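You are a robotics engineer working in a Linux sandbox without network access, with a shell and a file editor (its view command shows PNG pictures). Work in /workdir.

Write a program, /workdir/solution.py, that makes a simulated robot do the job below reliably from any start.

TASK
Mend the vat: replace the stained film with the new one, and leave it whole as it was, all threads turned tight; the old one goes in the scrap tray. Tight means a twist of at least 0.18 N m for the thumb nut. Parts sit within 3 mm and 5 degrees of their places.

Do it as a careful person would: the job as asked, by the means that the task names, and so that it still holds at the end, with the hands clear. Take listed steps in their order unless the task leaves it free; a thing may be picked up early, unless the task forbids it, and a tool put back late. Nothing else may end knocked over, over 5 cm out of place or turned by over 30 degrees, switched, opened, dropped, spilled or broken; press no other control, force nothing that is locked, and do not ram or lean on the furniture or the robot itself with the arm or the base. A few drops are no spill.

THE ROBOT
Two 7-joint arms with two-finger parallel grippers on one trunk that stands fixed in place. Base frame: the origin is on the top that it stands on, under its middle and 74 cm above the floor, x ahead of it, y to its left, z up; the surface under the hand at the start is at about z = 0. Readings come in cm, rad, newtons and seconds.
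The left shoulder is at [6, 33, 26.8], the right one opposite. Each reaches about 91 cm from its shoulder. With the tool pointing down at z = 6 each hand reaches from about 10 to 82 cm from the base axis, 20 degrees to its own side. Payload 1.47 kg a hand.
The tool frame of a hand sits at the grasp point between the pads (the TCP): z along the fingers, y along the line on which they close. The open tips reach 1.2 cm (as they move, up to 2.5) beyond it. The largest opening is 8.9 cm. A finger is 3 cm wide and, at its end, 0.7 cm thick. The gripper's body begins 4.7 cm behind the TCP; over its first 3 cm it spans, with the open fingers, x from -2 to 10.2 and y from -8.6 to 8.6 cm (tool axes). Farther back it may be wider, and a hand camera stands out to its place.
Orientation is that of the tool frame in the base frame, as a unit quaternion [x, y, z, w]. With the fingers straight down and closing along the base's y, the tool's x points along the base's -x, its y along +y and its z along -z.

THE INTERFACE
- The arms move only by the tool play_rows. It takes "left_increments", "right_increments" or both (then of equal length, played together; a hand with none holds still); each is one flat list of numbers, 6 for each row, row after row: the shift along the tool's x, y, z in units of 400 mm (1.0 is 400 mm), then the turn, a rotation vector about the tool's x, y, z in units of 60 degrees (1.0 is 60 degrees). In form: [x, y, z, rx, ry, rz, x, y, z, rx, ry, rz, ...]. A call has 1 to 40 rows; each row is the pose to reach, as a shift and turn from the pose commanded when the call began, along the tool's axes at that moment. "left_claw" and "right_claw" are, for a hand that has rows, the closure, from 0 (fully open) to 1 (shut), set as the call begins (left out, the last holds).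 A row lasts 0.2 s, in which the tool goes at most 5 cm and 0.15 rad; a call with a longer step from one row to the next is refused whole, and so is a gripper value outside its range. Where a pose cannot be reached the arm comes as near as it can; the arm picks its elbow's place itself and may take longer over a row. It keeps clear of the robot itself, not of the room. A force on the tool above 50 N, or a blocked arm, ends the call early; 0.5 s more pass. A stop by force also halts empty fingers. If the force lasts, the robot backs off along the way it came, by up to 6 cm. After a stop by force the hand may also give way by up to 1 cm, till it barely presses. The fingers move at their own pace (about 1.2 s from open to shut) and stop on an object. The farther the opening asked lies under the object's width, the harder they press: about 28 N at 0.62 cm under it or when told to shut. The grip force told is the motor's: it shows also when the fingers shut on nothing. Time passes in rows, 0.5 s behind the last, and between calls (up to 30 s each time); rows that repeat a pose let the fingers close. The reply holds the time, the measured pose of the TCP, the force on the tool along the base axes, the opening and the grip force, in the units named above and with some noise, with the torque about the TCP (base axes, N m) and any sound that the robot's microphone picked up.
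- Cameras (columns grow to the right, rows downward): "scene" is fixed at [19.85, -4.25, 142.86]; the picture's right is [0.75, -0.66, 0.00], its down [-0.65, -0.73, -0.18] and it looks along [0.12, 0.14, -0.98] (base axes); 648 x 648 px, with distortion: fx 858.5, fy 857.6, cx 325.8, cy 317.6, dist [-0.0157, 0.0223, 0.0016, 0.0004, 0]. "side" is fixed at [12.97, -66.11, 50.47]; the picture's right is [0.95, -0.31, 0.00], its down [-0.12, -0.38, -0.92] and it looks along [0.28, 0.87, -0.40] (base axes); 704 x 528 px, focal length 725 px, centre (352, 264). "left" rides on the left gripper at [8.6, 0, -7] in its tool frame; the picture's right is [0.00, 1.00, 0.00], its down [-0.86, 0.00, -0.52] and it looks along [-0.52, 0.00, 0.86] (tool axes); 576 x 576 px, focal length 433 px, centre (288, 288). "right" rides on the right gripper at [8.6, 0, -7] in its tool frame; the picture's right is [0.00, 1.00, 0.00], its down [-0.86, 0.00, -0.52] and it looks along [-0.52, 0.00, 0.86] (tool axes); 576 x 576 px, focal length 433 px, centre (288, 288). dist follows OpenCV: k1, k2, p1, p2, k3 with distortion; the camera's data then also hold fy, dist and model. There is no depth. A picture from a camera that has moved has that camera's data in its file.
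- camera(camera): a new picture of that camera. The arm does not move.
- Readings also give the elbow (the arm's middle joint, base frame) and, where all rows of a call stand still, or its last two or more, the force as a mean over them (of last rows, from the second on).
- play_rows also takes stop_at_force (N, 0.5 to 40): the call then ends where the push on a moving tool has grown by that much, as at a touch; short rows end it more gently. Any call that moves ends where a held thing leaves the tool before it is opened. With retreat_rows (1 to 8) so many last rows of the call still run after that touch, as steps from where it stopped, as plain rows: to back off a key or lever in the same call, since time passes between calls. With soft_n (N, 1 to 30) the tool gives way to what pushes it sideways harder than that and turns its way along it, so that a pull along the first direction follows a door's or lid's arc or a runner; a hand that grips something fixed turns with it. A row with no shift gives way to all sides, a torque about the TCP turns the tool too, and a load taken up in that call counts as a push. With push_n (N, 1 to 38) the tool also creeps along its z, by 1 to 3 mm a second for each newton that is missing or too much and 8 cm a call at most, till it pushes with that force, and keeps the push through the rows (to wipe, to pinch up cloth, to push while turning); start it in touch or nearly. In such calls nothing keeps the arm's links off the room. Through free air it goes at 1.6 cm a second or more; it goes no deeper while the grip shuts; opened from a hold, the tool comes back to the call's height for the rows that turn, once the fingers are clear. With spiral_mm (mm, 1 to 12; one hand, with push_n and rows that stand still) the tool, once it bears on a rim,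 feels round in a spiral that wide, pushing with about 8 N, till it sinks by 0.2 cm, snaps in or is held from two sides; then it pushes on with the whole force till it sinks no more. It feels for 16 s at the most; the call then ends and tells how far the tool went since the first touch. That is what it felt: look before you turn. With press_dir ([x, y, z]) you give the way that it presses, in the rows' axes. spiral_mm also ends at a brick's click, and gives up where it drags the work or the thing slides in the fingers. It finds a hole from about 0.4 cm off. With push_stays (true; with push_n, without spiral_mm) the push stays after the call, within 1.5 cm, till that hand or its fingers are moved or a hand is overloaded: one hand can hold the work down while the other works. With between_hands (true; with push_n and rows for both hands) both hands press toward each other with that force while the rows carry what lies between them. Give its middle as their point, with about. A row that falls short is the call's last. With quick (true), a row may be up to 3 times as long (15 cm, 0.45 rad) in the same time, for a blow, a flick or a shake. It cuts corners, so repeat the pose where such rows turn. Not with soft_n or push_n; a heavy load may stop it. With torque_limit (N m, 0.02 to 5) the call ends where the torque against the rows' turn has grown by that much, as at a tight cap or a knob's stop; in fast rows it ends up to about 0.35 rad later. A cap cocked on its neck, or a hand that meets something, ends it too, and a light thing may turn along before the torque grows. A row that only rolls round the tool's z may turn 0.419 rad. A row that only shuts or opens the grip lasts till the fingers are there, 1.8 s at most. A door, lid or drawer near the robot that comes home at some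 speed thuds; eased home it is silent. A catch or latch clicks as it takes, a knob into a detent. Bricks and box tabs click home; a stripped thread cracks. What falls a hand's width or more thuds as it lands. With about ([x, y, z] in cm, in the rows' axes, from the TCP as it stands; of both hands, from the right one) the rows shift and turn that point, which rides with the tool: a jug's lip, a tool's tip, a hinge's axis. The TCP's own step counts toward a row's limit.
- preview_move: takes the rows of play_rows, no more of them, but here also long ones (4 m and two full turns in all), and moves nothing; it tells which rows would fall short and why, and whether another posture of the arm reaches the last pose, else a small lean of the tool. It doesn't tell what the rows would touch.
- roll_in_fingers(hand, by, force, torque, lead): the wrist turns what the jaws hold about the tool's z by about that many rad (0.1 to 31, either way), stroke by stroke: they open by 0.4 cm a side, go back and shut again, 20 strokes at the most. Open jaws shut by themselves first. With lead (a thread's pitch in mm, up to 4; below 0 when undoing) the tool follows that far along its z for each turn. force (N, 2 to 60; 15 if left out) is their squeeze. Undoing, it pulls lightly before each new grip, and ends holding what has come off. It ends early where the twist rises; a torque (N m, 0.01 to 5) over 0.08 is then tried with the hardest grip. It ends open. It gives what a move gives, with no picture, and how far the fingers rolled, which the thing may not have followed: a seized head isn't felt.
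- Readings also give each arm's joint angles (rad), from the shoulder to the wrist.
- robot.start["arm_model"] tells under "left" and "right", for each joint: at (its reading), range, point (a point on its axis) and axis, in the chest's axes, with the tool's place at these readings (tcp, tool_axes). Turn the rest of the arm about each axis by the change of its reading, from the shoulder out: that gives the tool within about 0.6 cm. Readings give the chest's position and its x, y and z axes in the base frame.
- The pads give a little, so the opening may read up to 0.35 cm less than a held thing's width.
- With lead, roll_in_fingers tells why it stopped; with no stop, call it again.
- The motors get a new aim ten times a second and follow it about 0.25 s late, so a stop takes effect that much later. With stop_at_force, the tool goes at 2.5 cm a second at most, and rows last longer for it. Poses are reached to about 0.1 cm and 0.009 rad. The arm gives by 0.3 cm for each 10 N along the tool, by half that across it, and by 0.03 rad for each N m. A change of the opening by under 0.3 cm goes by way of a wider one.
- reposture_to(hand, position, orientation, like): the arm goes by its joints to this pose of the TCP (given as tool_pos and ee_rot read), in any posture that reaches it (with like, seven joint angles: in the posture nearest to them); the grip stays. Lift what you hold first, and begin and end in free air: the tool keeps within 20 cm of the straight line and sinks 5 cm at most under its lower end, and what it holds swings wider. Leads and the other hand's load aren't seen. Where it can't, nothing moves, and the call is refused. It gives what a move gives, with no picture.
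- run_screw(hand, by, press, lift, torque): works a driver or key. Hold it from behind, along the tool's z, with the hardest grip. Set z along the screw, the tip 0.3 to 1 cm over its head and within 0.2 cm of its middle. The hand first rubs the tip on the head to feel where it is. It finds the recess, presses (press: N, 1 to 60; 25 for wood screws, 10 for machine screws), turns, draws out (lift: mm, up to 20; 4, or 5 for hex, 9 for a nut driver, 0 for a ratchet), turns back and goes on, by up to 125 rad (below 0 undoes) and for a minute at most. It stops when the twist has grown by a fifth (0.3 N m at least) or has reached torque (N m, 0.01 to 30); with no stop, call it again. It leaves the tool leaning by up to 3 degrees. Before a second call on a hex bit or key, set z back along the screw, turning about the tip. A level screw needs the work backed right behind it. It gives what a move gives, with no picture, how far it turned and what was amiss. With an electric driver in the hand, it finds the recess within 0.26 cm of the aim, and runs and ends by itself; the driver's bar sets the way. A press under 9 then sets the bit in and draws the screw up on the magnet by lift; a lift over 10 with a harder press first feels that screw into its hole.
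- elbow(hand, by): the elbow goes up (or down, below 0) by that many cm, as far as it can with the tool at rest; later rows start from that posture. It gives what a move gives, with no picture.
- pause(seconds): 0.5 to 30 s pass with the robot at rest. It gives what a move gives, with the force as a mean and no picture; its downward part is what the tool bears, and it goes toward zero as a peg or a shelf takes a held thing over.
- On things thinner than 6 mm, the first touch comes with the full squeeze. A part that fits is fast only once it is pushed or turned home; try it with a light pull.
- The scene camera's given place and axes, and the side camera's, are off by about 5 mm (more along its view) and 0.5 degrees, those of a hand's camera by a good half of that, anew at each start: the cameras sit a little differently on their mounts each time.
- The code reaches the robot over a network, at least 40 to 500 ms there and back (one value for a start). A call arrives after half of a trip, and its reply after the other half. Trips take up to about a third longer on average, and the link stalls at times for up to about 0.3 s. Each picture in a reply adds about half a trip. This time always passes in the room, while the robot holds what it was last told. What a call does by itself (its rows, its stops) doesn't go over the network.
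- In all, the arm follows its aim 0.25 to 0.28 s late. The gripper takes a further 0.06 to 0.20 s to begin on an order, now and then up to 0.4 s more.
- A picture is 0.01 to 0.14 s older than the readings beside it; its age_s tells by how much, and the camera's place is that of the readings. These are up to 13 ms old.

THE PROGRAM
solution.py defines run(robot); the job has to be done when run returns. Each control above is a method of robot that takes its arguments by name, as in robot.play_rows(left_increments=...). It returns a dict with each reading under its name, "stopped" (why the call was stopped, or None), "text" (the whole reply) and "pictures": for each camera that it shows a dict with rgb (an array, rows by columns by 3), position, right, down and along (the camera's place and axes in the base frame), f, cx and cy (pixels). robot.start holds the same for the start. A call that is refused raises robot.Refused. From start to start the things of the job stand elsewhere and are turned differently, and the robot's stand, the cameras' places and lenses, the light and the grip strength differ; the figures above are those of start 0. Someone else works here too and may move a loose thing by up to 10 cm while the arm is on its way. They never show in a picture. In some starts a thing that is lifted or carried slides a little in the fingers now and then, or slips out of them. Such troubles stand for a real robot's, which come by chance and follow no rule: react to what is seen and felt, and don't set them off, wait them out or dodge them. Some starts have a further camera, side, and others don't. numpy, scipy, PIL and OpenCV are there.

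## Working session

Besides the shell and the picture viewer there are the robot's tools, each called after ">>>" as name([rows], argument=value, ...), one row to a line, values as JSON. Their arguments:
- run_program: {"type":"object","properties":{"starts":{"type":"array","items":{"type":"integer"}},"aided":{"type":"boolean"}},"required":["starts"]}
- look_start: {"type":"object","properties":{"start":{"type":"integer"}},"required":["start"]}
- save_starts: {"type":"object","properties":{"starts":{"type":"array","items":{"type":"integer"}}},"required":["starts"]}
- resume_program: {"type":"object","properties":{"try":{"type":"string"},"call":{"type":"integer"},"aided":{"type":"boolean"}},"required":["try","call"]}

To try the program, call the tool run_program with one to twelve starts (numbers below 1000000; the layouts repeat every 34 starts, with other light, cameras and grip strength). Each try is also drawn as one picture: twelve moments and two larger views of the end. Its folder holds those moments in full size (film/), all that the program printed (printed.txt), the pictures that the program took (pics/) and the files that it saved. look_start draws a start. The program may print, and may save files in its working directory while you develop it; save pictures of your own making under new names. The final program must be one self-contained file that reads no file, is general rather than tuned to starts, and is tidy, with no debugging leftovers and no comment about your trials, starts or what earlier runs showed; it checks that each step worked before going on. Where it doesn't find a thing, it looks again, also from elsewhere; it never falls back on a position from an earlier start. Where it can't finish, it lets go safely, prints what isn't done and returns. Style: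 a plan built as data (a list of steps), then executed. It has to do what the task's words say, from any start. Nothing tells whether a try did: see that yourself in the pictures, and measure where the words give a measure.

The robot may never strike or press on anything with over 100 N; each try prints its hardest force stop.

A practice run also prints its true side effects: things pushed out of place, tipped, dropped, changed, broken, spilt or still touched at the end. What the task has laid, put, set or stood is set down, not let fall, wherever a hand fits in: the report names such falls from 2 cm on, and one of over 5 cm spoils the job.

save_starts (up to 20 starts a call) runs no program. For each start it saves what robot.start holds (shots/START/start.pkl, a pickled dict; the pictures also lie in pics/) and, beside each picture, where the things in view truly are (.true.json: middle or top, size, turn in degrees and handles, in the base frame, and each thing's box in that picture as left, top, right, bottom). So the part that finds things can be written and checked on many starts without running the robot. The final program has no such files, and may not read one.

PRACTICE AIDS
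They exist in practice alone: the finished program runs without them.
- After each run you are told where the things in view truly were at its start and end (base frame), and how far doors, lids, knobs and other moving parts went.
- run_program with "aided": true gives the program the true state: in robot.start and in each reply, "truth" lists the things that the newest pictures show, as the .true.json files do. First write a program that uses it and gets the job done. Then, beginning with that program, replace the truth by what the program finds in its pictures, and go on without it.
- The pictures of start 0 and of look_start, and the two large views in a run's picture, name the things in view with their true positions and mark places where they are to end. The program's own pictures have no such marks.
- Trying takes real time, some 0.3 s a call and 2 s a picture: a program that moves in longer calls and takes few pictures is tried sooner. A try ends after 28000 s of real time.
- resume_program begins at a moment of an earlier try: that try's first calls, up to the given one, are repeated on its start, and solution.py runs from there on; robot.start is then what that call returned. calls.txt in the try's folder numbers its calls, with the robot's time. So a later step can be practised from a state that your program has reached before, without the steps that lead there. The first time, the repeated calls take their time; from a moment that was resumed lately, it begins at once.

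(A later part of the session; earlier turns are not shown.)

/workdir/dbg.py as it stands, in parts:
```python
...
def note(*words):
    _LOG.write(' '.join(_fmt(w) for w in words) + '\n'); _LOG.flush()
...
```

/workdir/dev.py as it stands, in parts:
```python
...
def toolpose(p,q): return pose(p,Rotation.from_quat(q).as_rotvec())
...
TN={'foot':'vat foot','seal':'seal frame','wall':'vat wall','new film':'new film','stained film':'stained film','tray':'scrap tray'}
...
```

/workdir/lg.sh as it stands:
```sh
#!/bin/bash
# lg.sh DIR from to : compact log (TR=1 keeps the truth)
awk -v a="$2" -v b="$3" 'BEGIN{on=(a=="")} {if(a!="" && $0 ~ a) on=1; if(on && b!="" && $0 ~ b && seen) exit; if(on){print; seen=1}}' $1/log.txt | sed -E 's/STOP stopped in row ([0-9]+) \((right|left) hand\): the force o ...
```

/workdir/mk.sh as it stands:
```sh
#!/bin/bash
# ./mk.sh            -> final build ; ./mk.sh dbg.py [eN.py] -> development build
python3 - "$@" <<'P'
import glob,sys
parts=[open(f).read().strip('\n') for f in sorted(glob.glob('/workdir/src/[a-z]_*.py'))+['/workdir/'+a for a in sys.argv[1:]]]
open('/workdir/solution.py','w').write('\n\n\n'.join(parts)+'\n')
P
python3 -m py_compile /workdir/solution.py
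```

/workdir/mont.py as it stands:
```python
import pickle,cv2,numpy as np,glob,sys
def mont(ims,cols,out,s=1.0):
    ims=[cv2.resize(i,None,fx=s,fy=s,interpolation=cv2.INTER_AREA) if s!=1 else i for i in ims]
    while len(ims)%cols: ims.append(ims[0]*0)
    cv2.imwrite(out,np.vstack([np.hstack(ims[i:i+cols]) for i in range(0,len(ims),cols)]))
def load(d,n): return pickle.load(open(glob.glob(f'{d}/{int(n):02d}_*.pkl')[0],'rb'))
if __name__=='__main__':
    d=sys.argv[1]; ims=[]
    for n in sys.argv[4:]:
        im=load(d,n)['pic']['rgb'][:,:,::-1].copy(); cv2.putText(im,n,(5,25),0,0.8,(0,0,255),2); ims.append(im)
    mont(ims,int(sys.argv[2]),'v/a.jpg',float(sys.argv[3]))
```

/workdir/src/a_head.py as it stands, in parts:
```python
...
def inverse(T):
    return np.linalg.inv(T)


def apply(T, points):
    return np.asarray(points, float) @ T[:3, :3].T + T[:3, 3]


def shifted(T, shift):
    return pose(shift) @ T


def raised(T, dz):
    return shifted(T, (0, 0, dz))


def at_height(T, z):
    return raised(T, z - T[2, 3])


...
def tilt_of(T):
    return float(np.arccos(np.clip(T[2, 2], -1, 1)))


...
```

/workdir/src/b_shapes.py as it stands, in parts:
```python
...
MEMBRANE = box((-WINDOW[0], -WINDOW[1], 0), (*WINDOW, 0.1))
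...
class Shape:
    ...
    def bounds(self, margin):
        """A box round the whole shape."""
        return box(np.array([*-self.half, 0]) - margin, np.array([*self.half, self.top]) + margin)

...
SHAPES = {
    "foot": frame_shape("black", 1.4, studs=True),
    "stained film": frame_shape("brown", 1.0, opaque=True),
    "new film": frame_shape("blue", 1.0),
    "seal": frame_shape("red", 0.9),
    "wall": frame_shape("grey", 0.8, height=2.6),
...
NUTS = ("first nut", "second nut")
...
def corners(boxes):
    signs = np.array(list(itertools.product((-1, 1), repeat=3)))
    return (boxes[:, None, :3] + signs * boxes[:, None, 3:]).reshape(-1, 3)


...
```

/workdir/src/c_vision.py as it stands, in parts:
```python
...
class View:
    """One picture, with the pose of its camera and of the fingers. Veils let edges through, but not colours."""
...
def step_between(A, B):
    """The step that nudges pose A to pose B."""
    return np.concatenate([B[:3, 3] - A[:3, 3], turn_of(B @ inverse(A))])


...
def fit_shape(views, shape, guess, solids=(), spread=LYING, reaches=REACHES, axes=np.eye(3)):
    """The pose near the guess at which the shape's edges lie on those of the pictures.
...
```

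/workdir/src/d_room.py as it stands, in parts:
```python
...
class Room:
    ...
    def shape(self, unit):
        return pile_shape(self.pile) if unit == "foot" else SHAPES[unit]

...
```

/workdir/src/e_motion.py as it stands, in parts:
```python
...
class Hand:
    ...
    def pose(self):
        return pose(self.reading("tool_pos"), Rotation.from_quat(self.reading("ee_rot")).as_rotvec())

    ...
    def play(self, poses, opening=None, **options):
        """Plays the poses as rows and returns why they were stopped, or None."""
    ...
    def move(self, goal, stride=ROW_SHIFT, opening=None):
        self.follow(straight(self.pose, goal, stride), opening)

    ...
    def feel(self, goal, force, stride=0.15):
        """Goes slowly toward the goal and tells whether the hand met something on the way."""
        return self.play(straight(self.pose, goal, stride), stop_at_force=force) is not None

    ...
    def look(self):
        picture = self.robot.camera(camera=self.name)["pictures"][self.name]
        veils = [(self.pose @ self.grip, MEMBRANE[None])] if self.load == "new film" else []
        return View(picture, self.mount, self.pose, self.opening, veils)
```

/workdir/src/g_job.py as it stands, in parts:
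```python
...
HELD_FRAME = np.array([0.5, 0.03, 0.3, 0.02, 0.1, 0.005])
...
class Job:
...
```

View /workdir/v/a.jpg

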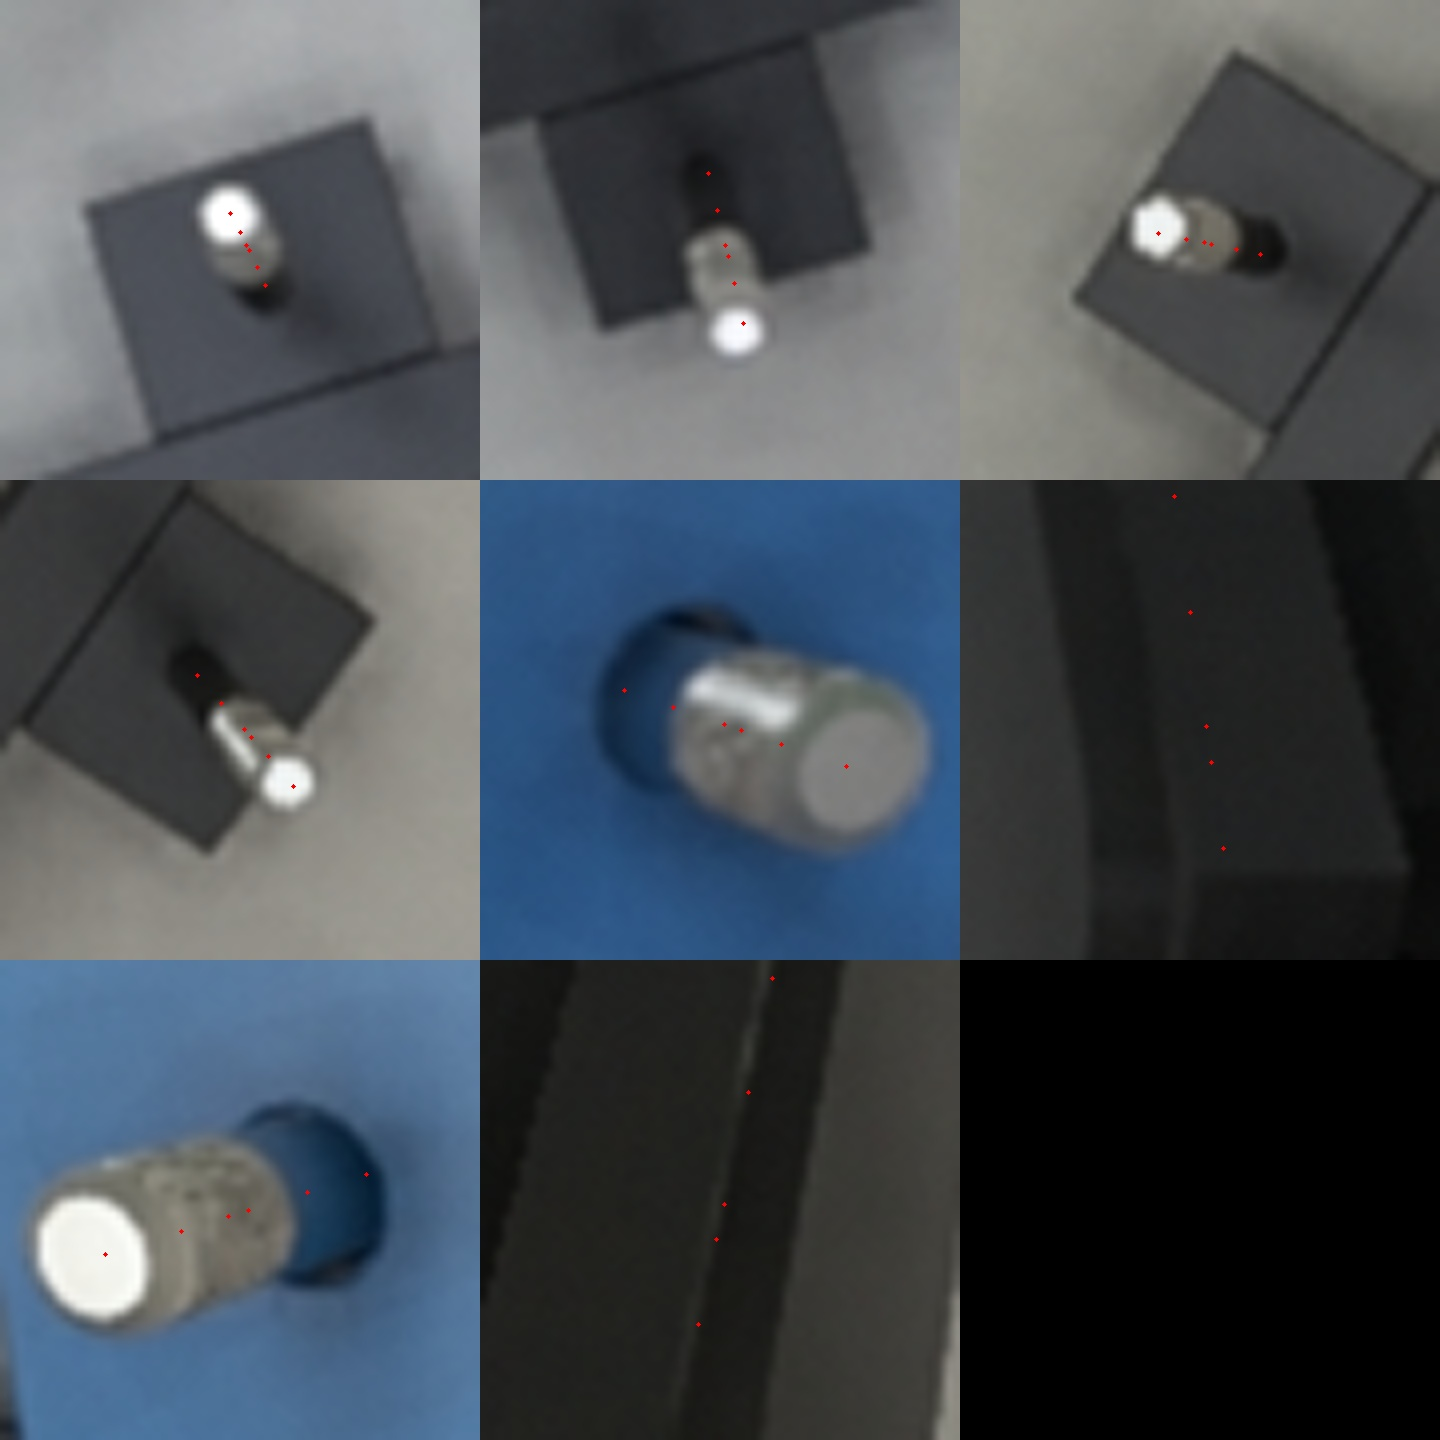

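```bash
cd /workdir; cat > e9.py <<'E'
def run(robot):
    job = Job(robot); h = job.hands[HAND]
    start = h.pose
    note('start', start)
    def spiral(T, r, n=16, turns=2):
        a = np.linspace(0, 2*np.pi*turns, n+1)[1:]
        k = np.minimum(np.arange(1, n+1)/(n/2), 1)
        return [shifted(T, (r*kk*np.cos(aa), r*kk*np.sin(aa), 0)) for aa, kk in zip(a, k)] + [T]
    for off in [(0,0),(0.1,0),(0,0.1),(-0.1,0),(0,-0.1),(0.08,0.08),(-0.08,-0.08)]:
        note('OFF', off)
        T = shifted(start, (*off, 0))
        h.move(T)
        met = h.feel(raised(T, -2.0), 2.5, stride=0.1)
        note('met', met, step_between(start, h.pose))
        if met:
            s = h.play(spiral(at_height(start, h.pose[2,3]), 0.12), push_n=2)
            note('after', s, step_between(start, h.pose))
        h.feel(start, 6, stride=0.3)
        h.look()
HAND='right'
E
./mk.sh dbg.py e9.py; grep -n "418.6\|416.7" runs/015_start5/calls.txt; grep -n "445.6\|447.6" runs/015_start32/calls.txt;  grep -n "481.\|482.8" runs/015_start31/calls.txt
```

```text
238:238 416.7 s play_rows
239:239 418.6 s play_rows
282:282 445.6 s play_rows
283:283 447.6 s play_rows
280:280 482.8 s play_rows
```

>>> resume_program(try="015_start5", call=238, aided=true)

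```text
start 5: the program ran to its end; ended at 483 s after 35 calls; force stops 0; side effects: vat film is still touched; picture: runs/016_start5/film.png
truly, at the start (base frame, cm): vat foot middle [31.8, 1.9, 2.5], turned -110.0 degrees; new film middle [21.8, -18.9, 0.5], turned -14.0 degrees; seal frame middle [31.8, 1.9, 2.2], turned -110.0 degrees; vat wall middle [31.8, 1.9, 4.0], turned -110.0 degrees; thumb nut middle [34.9, 10.4, 5.3], turned -110.0 degrees; thumb nut middle [28.8, -6.6, 5.3], turned -110.0 degrees; stained film middle [31.8, 1.9, 1.4], turned -110.0 degrees; scrap tray top [34.6, 24.5, 0.4], turned 0.0 degrees; scrap tray middle [34.6, 24.5, 1.3], turned 0.0 degrees; vat leaflet middle [58.8, -8.6, 13.3], turned -86.0 degrees; vent cap middle [28.3, 62.0, 1.3], turned -90.0 degrees; charcoal cartridge middle [36.8, 68.0, 2.9], turned -90.0 degrees
truly, at the end (base frame, cm): vat foot middle [31.7, 1.8, 2.5], turned -109.0 degrees; new film middle [31.6, 1.8, 4.8], turned 71.0 degrees; seal frame middle [41.1, -21.9, 0.5], turned -90.0 degrees; vat wall middle [18.0, 3.1, 1.3], turned -110.0 degrees; thumb nut middle [43.0, -3.0, 1.8], turned -79.0 degrees; thumb nut middle [32.0, -31.0, 1.8], turned 118.0 degrees; stained film middle [34.1, 25.5, 0.9], turned -180.0 degrees; scrap tray top [34.6, 24.5, 0.4], turned 0.0 degrees; scrap tray middle [34.6, 24.5, 1.3], turned 0.0 degrees; battery pack middle [18.8, 62.0, 1.1], turned -101.0 degrees; vent cap middle [28.3, 62.0, 1.3], turned -90.0 degrees; vat leaflet middle [58.8, -8.6, 13.3], turned -86.0 degrees; charcoal cartridge middle [36.8, 68.0, 2.9], turned -90.0 degrees; filter chassis middle [26.8, 83.0, 1.1], turned -90.0 degrees
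```

```bash
cd /workdir; TR=1 W=200 ./lg.sh runs/016_start5 | sed -E 's/; seal.*//'
```

```text
start <28.33 4.91 7.13 y70.6 t177.9>
OFF [0.0,0.0]
411.4 r play2  p [28.33,4.91,7.14] psi 70.62 tilt 2.0 F [-0.3,-0.7,-0.8] T [0.0,0.04,0.01] op 1.02/27 J [1.0,0.0,-0.2]
415.1 r play21 force=2.5 p [28.35,4.93,5.95] psi 70.62 tilt 2.1 F [-0.3,-0.2,-1.2] T [0.02,0.02,0.02] op 1.02/27 J [1.0,0.0,-0.2] TOUCH r15
met True (0.02 0.02 -1.18 | -0.00 -0.00 0.00)
419.2 r play17 push_n=2 p [28.29,4.92,5.23] psi 70.62 tilt 2.0 F [1.7,-0.6,-0.9] T [0.01,-0.03,0.02] op 1.02/27 J [1.0,0.0,-0.2]
after None (-0.04 0.01 -1.90 | -0.03 -0.16 -0.00)
421.3 r play7 force=6 p [28.34,4.9,7.2] psi 70.62 tilt 2.0 F [0.6,0.3,-0.2] T [0.01,0.03,0.03] op 1.02/28 J [1.0,0.0,-0.2]
[pic 1 right] foot 31.7 1.8 0.0 y-109; new 31.7 1.8 4.4 y71
OFF [0.1,0.0]
422.9 r play2  p [28.34,4.89,7.2] psi 70.62 tilt 2.0 F [-0.1,-0.6,-0.6] T [0.04,-0.02,-0.05] op 1.02/28 J [1.0,0.0,-0.2]
426.0 r play21 force=2.5 p [28.39,4.93,6.0] psi 70.62 tilt 2.0 F [-0.4,0.1,-0.4] T [0.01,0.03,-0.02] op 1.02/27 J [1.0,0.0,-0.2] TOUCH r12
met True (0.06 0.02 -1.13 | -0.09 -0.07 0.00)
430.1 r play17 push_n=2 p [28.39,4.92,5.16] psi 70.53 tilt 2.4 F [-0.1,-2.0,-1.6] T [-0.02,-0.02,-0.05] op 1.02/27 J [1.0,0.0,-0.3]
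after None (0.06 0.01 -1.97 | 0.28 0.20 -0.10)
432.3 r play7 force=6 p [28.32,4.96,7.16] psi 70.62 tilt 2.2 F [-0.3,-0.6,-0.8] T [-0.01,0.0,0.01] op 1.02/28 J [1.0,0.0,-0.2]
[pic 2 right] foot 31.7 1.8 0.0 y-109; new 31.7 1.9 4.3 y71
OFF [0.0,0.1]
433.8 r play2  p [28.31,4.96,7.15] psi 70.62 tilt 2.2 F [0.1,-0.2,-0.4] T [0.04,0.0,-0.03] op 1.02/28 J [1.0,0.0,-0.2]
436.1 r play21 force=2.5 p [28.3,4.97,6.49] psi 70.62 tilt 2.2 F [1.1,-1.0,0.2] T [0.03,-0.03,-0.01] op 1.02/28 J [1.0,0.0,-0.2] TOUCH r8
met True (-0.03 0.06 -0.64 | -0.07 0.09 0.00)
440.3 r play17 push_n=2 p [28.38,4.91,5.61] psi 70.46 tilt 1.7 F [-1.0,-1.9,-0.7] T [-0.06,0.04,-0.09] op 1.02/27 J [1.0,0.0,-0.2]
after None (0.05 0.00 -1.52 | -0.15 -0.39 -0.16)
442.2 r play6 force=6 p [28.33,4.96,7.17] psi 70.62 tilt 2.3 F [0.1,-0.7,-0.4] T [0.01,0.04,0.01] op 1.02/27 J [1.0,0.1,-0.2]
[pic 3 right] foot 31.7 1.8 0.0 y-109; new 31.7 1.9 4.4 y71
OFF [-0.1,0.0]
443.7 r play2  p [28.3,4.95,7.15] psi 70.69 tilt 2.1 F [1.3,-0.7,-0.8] T [0.01,-0.05,0.05] op 1.02/28 J [1.0,0.1,-0.2]
446.9 r play21 force=2.5 p [28.23,4.84,6.11] psi 70.69 tilt 2.2 F [3.0,0.4,-1.2] T [0.03,-0.04,-0.02] op 1.02/27 J [1.0,0.1,-0.2] TOUCH r12
met True (-0.10 -0.07 -1.02 | -0.06 0.09 0.07)
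451.0 r play17 push_n=2 p [28.28,4.94,5.86] psi 70.62 tilt 2.0 F [-0.2,0.4,-0.1] T [-0.18,0.0,0.02] op 1.02/27 J [1.0,0.1,-0.2]
after None (-0.05 0.03 -1.27 | -0.03 -0.16 -0.00)
452.7 r play5 force=6 p [28.27,4.94,7.16] psi 70.79 tilt 2.2 F [0.5,-0.9,-0.5] T [0.02,0.04,-0.01] op 1.02/28 J [1.0,0.1,-0.2]
[pic 4 right] foot 31.7 1.8 0.0 y-109; new 31.7 1.9 4.4 y71
OFF [0.0,-0.1]
454.2 r play2  p [28.29,4.9,7.14] psi 70.62 tilt 2.4 F [0.3,1.5,0.0] T [0.05,0.05,0.01] op 1.02/27 J [1.0,0.1,-0.2]
457.0 r play21 force=2.5 p [28.33,4.8,6.22] psi 70.78 tilt 2.0 F [0.2,0.6,0.1] T [0.08,0.0,0.04] op 1.02/27 J [1.0,0.1,-0.2] TOUCH r10
met True (0.00 -0.11 -0.91 | -0.09 -0.07 0.16)
461.2 r play17 push_n=2 p [28.33,4.84,5.65] psi 70.37 tilt 2.1 F [-1.6,0.6,0.2] T [0.05,-0.01,0.16] op 1.02/28 J [1.0,0.1,-0.2]
after None (0.00 -0.07 -1.48 | 0.06 -0.09 -0.25)
462.9 r play5 force=6 p [28.34,4.92,7.12] psi 70.30 tilt 2.1 F [0.8,-1.1,-1.0] T [0.04,0.06,0.02] op 1.02/28 J [1.0,0.1,-0.2]
[pic 5 right] foot 31.7 1.8 0.0 y-109; new 31.7 1.8 4.3 y70
OFF [0.08,0.08]
464.4 r play2  p [28.41,4.94,7.05] psi 70.78 tilt 2.3 F [-0.7,-0.3,-0.1] T [-0.03,0.0,-0.2] op 1.02/28 J [1.0,0.1,-0.2]
465.8 r play20 force=2.5 p [28.39,4.95,7.05] psi 70.94 tilt 2.3 F [0.0,-1.2,-0.6] T [0.03,0.03,-0.04] op 1.02/28 J [1.0,0.1,-0.2] TOUCH r3
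met True (0.06 0.04 -0.08 | 0.03 0.16 0.32)
469.9 r play17 push_n=2 p [28.36,4.96,5.98] psi 70.62 tilt 2.1 F [-0.1,-3.1,2.1] T [0.1,-0.13,-0.07] op 1.02/27 J [1.0,0.1,-0.2]
after None (0.03 0.05 -1.15 | -0.00 -0.00 0.00)
471.4 r play4 force=6 p [28.26,4.87,7.08] psi 70.78 tilt 2.2 F [0.3,-0.8,-0.3] T [0.03,0.01,-0.02] op 1.02/27 J [1.0,0.1,-0.2]
[pic 6 right] foot 31.7 1.8 0.0 y-109; new 31.6 1.8 4.2 y71
OFF [-0.08,-0.08]
472.9 r play2  p [28.26,4.86,7.04] psi 70.78 tilt 2.2 F [0.7,0.3,0.9] T [0.02,0.0,-0.01] op 1.02/28 J [1.0,0.1,-0.2]
476.5 r play20 force=2.5 p [28.28,4.84,5.96] psi 70.46 tilt 2.3 F [-0.3,0.4,-0.6] T [0.02,-0.02,0.11] op 1.02/28 J [1.0,0.1,-0.2] TOUCH r14
met True (-0.05 -0.07 -1.17 | 0.02 0.16 -0.16)
480.6 r play17 push_n=2 p [28.31,4.92,5.12] psi 70.53 tilt 1.9 F [0.3,0.1,0.5] T [0.0,0.06,-0.03] op 1.02/27 J [1.0,0.1,-0.2]
after None (-0.02 0.01 -2.01 | 0.04 -0.25 -0.10)
482.7 r play7 force=6 p [28.25,4.88,7.11] psi 70.62 tilt 2.4 F [0.7,-1.2,0.0] T [0.01,0.03,0.07] op 1.02/27 J [0.9,0.1,-0.2]
[pic 7 right] foot 31.7 1.8 0.0 y-109; new 31.6 1.8 4.2 y71
```

```bash
cd /workdir; TR=1 W=300 ./lg.sh runs/015_start31 "STEP put on the wall" | grep -A1 "pic" | grep -v "^--" | sed -E 's/; new.*(wall[^;]*).*/ \1/' | head -12;  ./lg.sh runs/015_start31 "" | grep -B1 "held wall" | head -6; cat dev.py
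```

```text
[pic 41 right] foot 23.1 -19.2 0.0 y-37 wall 36.0 -10.1 0.0 y-50
sight wall <35.96 -10.06 -0.00 y130.0 t0.0> m0.86 n410 c0.98
[pic 42 right] foot 23.1 -19.2 0.0 y-37 wall 36.0 -10.1 0.9 y-50 t2
held wall <35.95 -10.07 1.74 y129.9 t0.5> m0.49 n189 c0.95 (0.05 -0.02 -0.16 | -0.05 -0.59 -0.07)
[pic 43 right] foot 23.1 -19.2 0.0 y-37 wall 23.1 -19.2 5.8 y-37 t2
held wall <23.08 -19.11 6.69 y142.8 t0.7> m0.59 n187 c0.75 (-0.05 -0.02 -0.00 | 0.01 -0.57 0.27)
[pic 44 right] foot 23.1 -19.2 0.0 y-36 wall 23.0 -19.1 6.0 y-37 t1
held wall <22.97 -19.05 6.33 y142.9 t0.3> m0.57 n179 c0.76 (-0.01 -0.06 0.19 | 0.17 -0.05 -0.03)
[pic 45 right] foot 23.1 -19.2 0.0 y-36 wall 23.1 -19.3 6.3 y-36 t1
held wall <23.12 -19.27 6.44 y143.3 t0.7> m0.77 n191 c0.76 (0.04 -0.01 0.15 | 0.06 0.50 -0.00)
[pic 46 right] foot 23.1 -19.2 0.0 y-36 wall 23.1 -19.3 6.5 y-37
held wall <23.12 -19.19 6.67 y143.1 t0.6> m0.83 n217 c0.77 (-0.03 -0.00 -0.05 | 0.38 0.08 0.13)
[pic 21 right]
held wall <23.12 -19.09 6.55 y143.1 t0.3> m0.77 n197 c0.75 (0.03 0.01 -0.01 | -0.15 0.12 0.17)
--
[pic 22 right]
held wall <36.02 -9.98 3.92 y130.2 t0.3> m0.76 n196 c0.95 (-0.06 -0.01 0.01 | 0.11 -0.00 -0.04)
--
import glob,pickle,sys,os
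for f in sorted(glob.glob('/workdir/src/[a-z]_*.py')): exec(compile(open(f).read(),f,'exec'))
from mont import mont,load
np.set_printoptions(precision=3,suppress=True,linewidth=200)
def toolpose(p,q): return pose(p,Rotation.from_quat(q).as_rotvec())
def vw(d,n,mount=None):
    o=load(d,n); v=View(o['pic'],mount,toolpose(o['p'],o['q']),o['op']); v.truth=o['truth']; return v
TN={'foot':'vat foot','seal':'seal frame','wall':'vat wall','new film':'new film','stained film':'stained film','tray':'scrap tray'}
def tpose(truth,name,k=0):
    t=[t for t in truth if t['name']==TN.get(name,'thumb nut') and 'centre' in t][k]
    return flat(t['centre'][0],t['centre'][1],t['foot_top_z'][0],np.radians(t['yaw']))
def desc(T): return '%.3f %.3f %.3f yaw %.2f tilt %.2f'%(*T[:3,3],np.degrees(yaw_of(T)),np.degrees(min(tilt_of(T),np.pi-tilt_of(T))))
def overlay(v,items,scale=1,crop=None):
    im=cv2.resize(v.rgb[:,:,::-1].copy(),None,fx=scale,fy=scale,interpolation=cv2.INTER_CUBIC)
    for shape,T,solids in items:
        p,n,o,s=v.match_edges(shape,T,solids,2)
        for q,oo,ss in zip(v.project(p),o,s):
            cv2.circle(im,tuple(np.round(((q+0.5)*scale-0.5)*16).astype(int)),12,(0,255,0) if ss>0 and abs(oo)<1.2 else (255,0,255),-1,cv2.LINE_AA,4)
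    return im
```

```bash
cd /workdir; cat > t14.py <<'E'
from dev import *
import time
def held_guesses(name, T, tool):
    pivot = tool @ pose((0, 0, 2.2))
    for slide, pitch in [(0,0),(0,.03),(0,-.03),(0,.07),(0,-.07),(0,.12),(0,-.12)]:
        yield pivot @ pose((slide, 0, 0), (0, pitch, 0)) @ inverse(pivot) @ T
for f in sorted(glob.glob('runs/015*/*.pkl')):
    o = pickle.load(open(f,'rb'))
    if not o['load'] or o['load'] in NUTS: continue
    name=o['load']; shape=SHAPES[name]; tool=toolpose(o['p'],o['q'])
    v=View(o['pic'],o['mount'],tool,o['op'],[(tool@o['grip'],MEMBRANE[None])] if name=='new film' else [])
    t=[t for t in o['truth'] if t['name']==TN[name]][0]
    t0=time.time()
    fits=[fit_shape([v],shape,g,(),HELD_FRAME,axes=tool[:3,:3]) for g in held_guesses(name,tool@o['grip'],tool)]
    def d(fit):
        c=apply(fit.pose,(0,0,shape.top/2)); lo=apply(fit.pose,corners(shape.bounds(0)[None]))[:,2].min()
        return 'm%.2f c%.2f t%.1f dc %5.2f %5.2f %5.2f lo %5.2f'%(fit.matched,fit.coloured,np.degrees(tilt_of(fit.pose)),*(c-t['centre']),lo-t['foot_top_z'][0])
    k=int(np.argmax([f_.matched for f_ in fits]))
    print(f[9:-4],name[:5],'T%d'%t['tilt'],'|',d(fits[0]),'|',k,d(fits[k]) if fits[k].matched>fits[0].matched+.02 else '')
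print(time.time()-t0)
E
python3 t14.py
```

```text
start31/21_right wall T0 | m0.77 c0.75 t0.3 dc  0.02  0.11  0.05 lo -0.01 | 4 m0.80 c0.74 t1.0 dc  0.04  0.11  0.10 lo -0.07
start31/22_right wall T0 | m0.76 c0.95 t0.3 dc -0.07  0.13  0.02 lo -0.02 | 4 m0.78 c0.95 t0.8 dc -0.06  0.13 -0.01 lo -0.13
start31/25_right seal T0 | m0.89 c0.97 t0.2 dc  0.02  0.00  0.06 lo -0.03 | 0 
start31/26_right seal T0 | m0.94 c0.95 t0.4 dc -0.05 -0.03  0.07 lo  0.04 | 1 
start31/30_right stain T0 | m0.87 c0.98 t0.5 dc -0.01 -0.02  0.06 lo -0.05 | 4 
start31/31_right stain T0 | m0.89 c0.98 t0.3 dc  0.06  0.09  0.03 lo  0.02 | 0 
start31/34_right new f T0 | m0.94 c0.97 t0.1 dc -0.04  0.06  0.01 lo  0.04 | 0 
start31/35_right new f T0 | m0.87 c0.96 t0.3 dc -0.01  0.06  0.02 lo  0.02 | 3 m0.90 c0.96 t0.3 dc -0.01  0.06  0.02 lo  0.01
start31/38_right seal T0 | m0.92 c0.97 t0.1 dc -0.02 -0.05  0.08 lo  0.01 | 3 m0.95 c0.97 t0.3 dc -0.02 -0.04  0.10 lo  0.00
start31/39_right seal T0 | m0.91 c0.96 t0.5 dc  0.04  0.07  0.03 lo -0.01 | 0 
start31/42_right wall T2 | m0.49 c0.95 t0.5 dc -0.05  0.02  0.54 lo  0.73 | 3 m0.75 c0.97 t2.1 dc -0.06  0.04  0.12 lo  0.01
start31/43_right wall T2 | m0.59 c0.75 t0.7 dc -0.01  0.09  0.49 lo  0.77 | 3 m0.73 c0.78 t2.7 dc -0.01  0.12  0.17 lo  0.04
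start31/44_right wall T1 | m0.57 c0.76 t0.3 dc -0.02  0.04  0.23 lo  0.28 | 1 m0.79 c0.76 t0.7 dc -0.04  0.05 -0.00 lo -0.04
start31/45_right wall T1 | m0.77 c0.76 t0.7 dc  0.01  0.04  0.04 lo  0.01 | 0 
start31/46_right wall T0 | m0.83 c0.77 t0.6 dc  0.01  0.10  0.07 lo  0.10 | 0 
start31/47_right wall T0 | m0.79 c0.76 t0.2 dc  0.03  0.13  0.05 lo  0.03 | 0 
start31/48_right wall T0 | m0.80 c0.77 t0.2 dc -0.01  0.06  0.10 lo  0.06 | 1 
start31/49_right wall T0 | m0.80 c0.77 t0.0 dc  0.02  0.06  0.07 lo  0.07 | 0 
start31/50_right wall T0 | m0.79 c0.77 t0.1 dc -0.02  0.15  0.08 lo  0.07 | 0 
start32/19_right wall T0 | m0.77 c0.80 t0.7 dc  0.04 -0.06 -0.02 lo -0.03 | 3 m0.80 c0.80 t0.5 dc  0.04 -0.08 -0.03 lo -0.02
start32/20_right wall T1 | m0.79 c0.82 t0.5 dc  0.04 -0.05  0.02 lo  0.02 | 4 
start32/28_left seal T0 | m0.83 c0.97 t0.2 dc  0.02 -0.04  0.07 lo -0.01 | 4 m0.89 c0.97 t0.7 dc  0.02 -0.04  0.10 lo -0.04
start32/29_left seal T1 | m0.82 c0.95 t0.3 dc  0.09 -0.03  0.03 lo  0.14 | 4 m0.90 c0.96 t0.3 dc  0.09 -0.03  0.05 lo  0.14
start32/33_left stain T0 | m0.90 c0.98 t0.1 dc  0.03  0.02 -0.02 lo  0.02 | 0 
start32/34_left stain T1 | m0.90 c0.97 t0.9 dc -0.01 -0.03 -0.01 lo  0.02 | 3 
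start32/37_right new f T0 | m0.85 c0.97 t0.4 dc -0.07  0.01  0.08 lo -0.04 | 1 
start32/41_right new f T0 | m0.88 c0.97 t0.4 dc -0.08 -0.03 -0.01 lo -0.03 | 4 
start32/42_right new f T0 | m0.91 c0.97 t0.7 dc -0.02 -0.06  0.10 lo -0.01 | 0 
start32/43_right new f T1 | m0.90 c0.97 t0.2 dc  0.05 -0.07  0.04 lo  0.06 | 1 
start32/46_left seal T0 | m0.91 c0.97 t0.3 dc  0.12 -0.01  0.09 lo -0.01 | 4 
start32/47_left seal T0 | m0.89 c0.97 t0.3 dc  0.07  0.02  0.13 lo  0.03 | 3 
start32/48_left seal T5 | m0.57 c0.98 t1.4 dc  0.09  0.05 -0.23 lo  0.30 | 4 m0.90 c0.95 t4.1 dc  0.12  0.05  0.13 lo  0.10
start32/49_left seal T5 | m0.60 c0.98 t0.6 dc  0.08  0.03 -0.28 lo  0.29 | 4 m0.83 c0.96 t4.0 dc  0.09  0.04  0.13 lo  0.09
start32/50_left seal T7 | m0.60 c0.98 t0.7 dc  0.07  0.04 -0.33 lo  0.50 | 0 
start32/51_left seal T5 | m0.62 c0.98 t0.8 dc  0.09 -0.02 -0.36 lo  0.31 | 4 m0.88 c0.96 t4.1 dc  0.11 -0.02  0.05 lo  0.09
start32/52_left seal T6 | m0.57 c0.98 t0.1 dc  0.02 -0.03 -0.25 lo  0.48 | 1 
start33/21_right wall T0 | m0.75 c0.82 t0.8 dc -0.07 -0.08  0.17 lo  0.04 | 1 
start33/22_right wall T1 | m0.78 c0.86 t0.1 dc -0.05 -0.08  0.11 lo  0.18 | 3 m0.84 c0.87 t0.5 dc -0.03 -0.05  0.14 lo  0.15
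start33/25_right seal T0 | m0.89 c0.96 t0.3 dc -0.08 -0.06  0.09 lo  0.09 | 3 
start33/26_right seal T0 | m0.94 c0.97 t0.2 dc -0.01 -0.07  0.08 lo  0.10 | 1 
start33/30_right stain T0 | m0.92 c0.97 t0.3 dc  0.01 -0.06  0.09 lo  0.09 | 0 
start33/31_right stain T0 | m0.90 c0.98 t0.1 dc -0.07  0.03  0.04 lo  0.07 | 3 m0.93 c0.98 t0.1 dc -0.08  0.03  0.03 lo  0.07
start33/34_right new f T0 | m0.90 c0.97 t0.3 dc  0.01 -0.04  0.08 lo  0.08 | 0 
start33/35_right new f T2 | m0.82 c0.98 t1.9 dc -0.09 -0.05  0.02 lo  0.00 | 4 m0.86 c0.98 t1.4 dc -0.09 -0.04  0.06 lo  0.14
start33/36_right new f T3 | m0.58 c0.97 t0.4 dc -0.05 -0.09  0.00 lo  0.17 | 2 m0.92 c0.97 t2.6 dc -0.04 -0.10  0.10 lo  0.11
start33/39_right seal T0 | m0.93 c0.98 t0.2 dc -0.01 -0.10  0.11 lo  0.02 | 3 
start33/40_right seal T0 | m0.90 c0.96 t0.1 dc -0.07 -0.05  0.04 lo  0.07 | 4 
start33/41_right seal T0 | m0.90 c0.96 t0.2 dc -0.08 -0.04  0.10 lo  0.10 | 4 
start33/42_right seal T0 | m0.91 c0.97 t0.2 dc -0.00 -0.04  0.04 lo  0.05 | 4 
start33/43_right seal T4 | m0.57 c0.96 t0.4 dc -0.06 -0.11 -0.34 lo  0.26 | 4 m0.89 c0.96 t3.7 dc -0.06 -0.10  0.08 lo  0.09
start33/44_right seal T4 | m0.53 c0.96 t1.7 dc -0.03 -0.13 -0.36 lo  0.23 | 4 m0.90 c0.96 t3.4 dc -0.06 -0.11  0.03 lo  0.17
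start33/45_right seal T5 | m0.62 c0.96 t1.2 dc -0.04 -0.08 -0.32 lo  0.35 | 4 m0.90 c0.95 t3.9 dc -0.06 -0.06  0.09 lo  0.22
start33/46_right seal T5 | m0.62 c0.96 t1.1 dc  0.02 -0.05 -0.29 lo  0.41 | 1 
start33/47_right seal T6 | m0.59 c0.96 t0.5 dc  0.01 -0.12 -0.30 lo  0.40 | 1 m0.64 c0.95 t0.8 dc  0.01 -0.11 -0.34 lo  0.26
start33/48_right seal T8 | m0.61 c0.97 t0.7 dc -0.06 -0.08 -0.23 lo  0.58 | 0 
start33/49_right seal T7 | m0.60 c0.96 t0.2 dc -0.03 -0.05 -0.20 lo  0.51 | 1 m0.63 c0.96 t1.0 dc -0.04 -0.05 -0.24 lo  0.34
start33/50_right seal T9 | m0.59 c0.96 t1.2 dc  0.03 -0.10 -0.18 lo  0.66 | 0 
start5/19_right wall T0 | m0.78 c0.83 t0.9 dc  0.02  0.05  0.14 lo  0.03 | 4 m0.86 c0.83 t1.1 dc  0.01  0.06  0.17 lo  0.01
start5/20_right wall T0 | m0.74 c0.83 t0.8 dc -0.02  0.05  0.19 lo  0.16 | 4 
start5/23_right seal T0 | m0.91 c0.97 t0.3 dc -0.02  0.03  0.06 lo  0.06 | 0 
start5/24_right seal T0 | m0.92 c0.97 t0.2 dc -0.03  0.04  0.13 lo  0.06 | 1 
start5/28_right stain T0 | m0.81 c0.98 t0.1 dc -0.02  0.05  0.12 lo  0.05 | 1 
start5/29_right stain T0 | m0.88 c0.94 t0.4 dc  0.07  0.05  0.14 lo  0.13 | 0 
start5/39_right new f T0 | m0.82 c0.97 t0.2 dc  0.04 -0.01  0.08 lo  0.09 | 4 
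start5/40_right new f T2 | m0.78 c0.97 t1.4 dc  0.03  0.07  0.13 lo  0.13 | 2 m0.82 c0.97 t0.9 dc  0.02  0.07  0.16 lo  0.16
start5/41_right new f T2 | m0.86 c0.97 t1.8 dc  0.08  0.03  0.10 lo  0.09 | 0 
start5/42_right new f T1 | m0.87 c0.97 t0.5 dc  0.03  0.03  0.07 lo  0.14 | 1 
start5/43_right new f T0 | m0.91 c0.97 t0.4 dc  0.03  0.01  0.05 lo  0.04 | 0 
start5/46_right seal T0 | m0.94 c0.97 t0.3 dc -0.02  0.03  0.07 lo  0.07 | 0 
start5/47_right seal T0 | m0.91 c0.97 t0.3 dc -0.03  0.02  0.09 lo -0.01 | 4 
start5/48_right seal T5 | m0.61 c0.97 t1.0 dc -0.02  0.10 -0.29 lo  0.33 | 4 m0.89 c0.97 t4.4 dc  0.01  0.09  0.07 lo  0.07
start5/49_right seal T5 | m0.64 c0.97 t1.0 dc  0.03  0.02 -0.31 lo  0.16 | 4 m0.86 c0.97 t3.8 dc  0.04  0.02  0.11 lo  0.17
start5/50_right seal T5 | m0.65 c0.97 t0.1 dc  0.04  0.05 -0.29 lo  0.44 | 4 m0.80 c0.97 t4.3 dc  0.04  0.05  0.12 lo  0.15
start5/51_right seal T4 | m0.63 c0.97 t0.6 dc  0.03  0.07 -0.28 lo  0.31 | 4 m0.82 c0.97 t3.6 dc  0.04  0.07  0.14 lo  0.13
start5/52_right seal T6 | m0.63 c0.97 t0.3 dc  0.02  0.01 -0.28 lo  0.61 | 2 
0.1939396858215332
```

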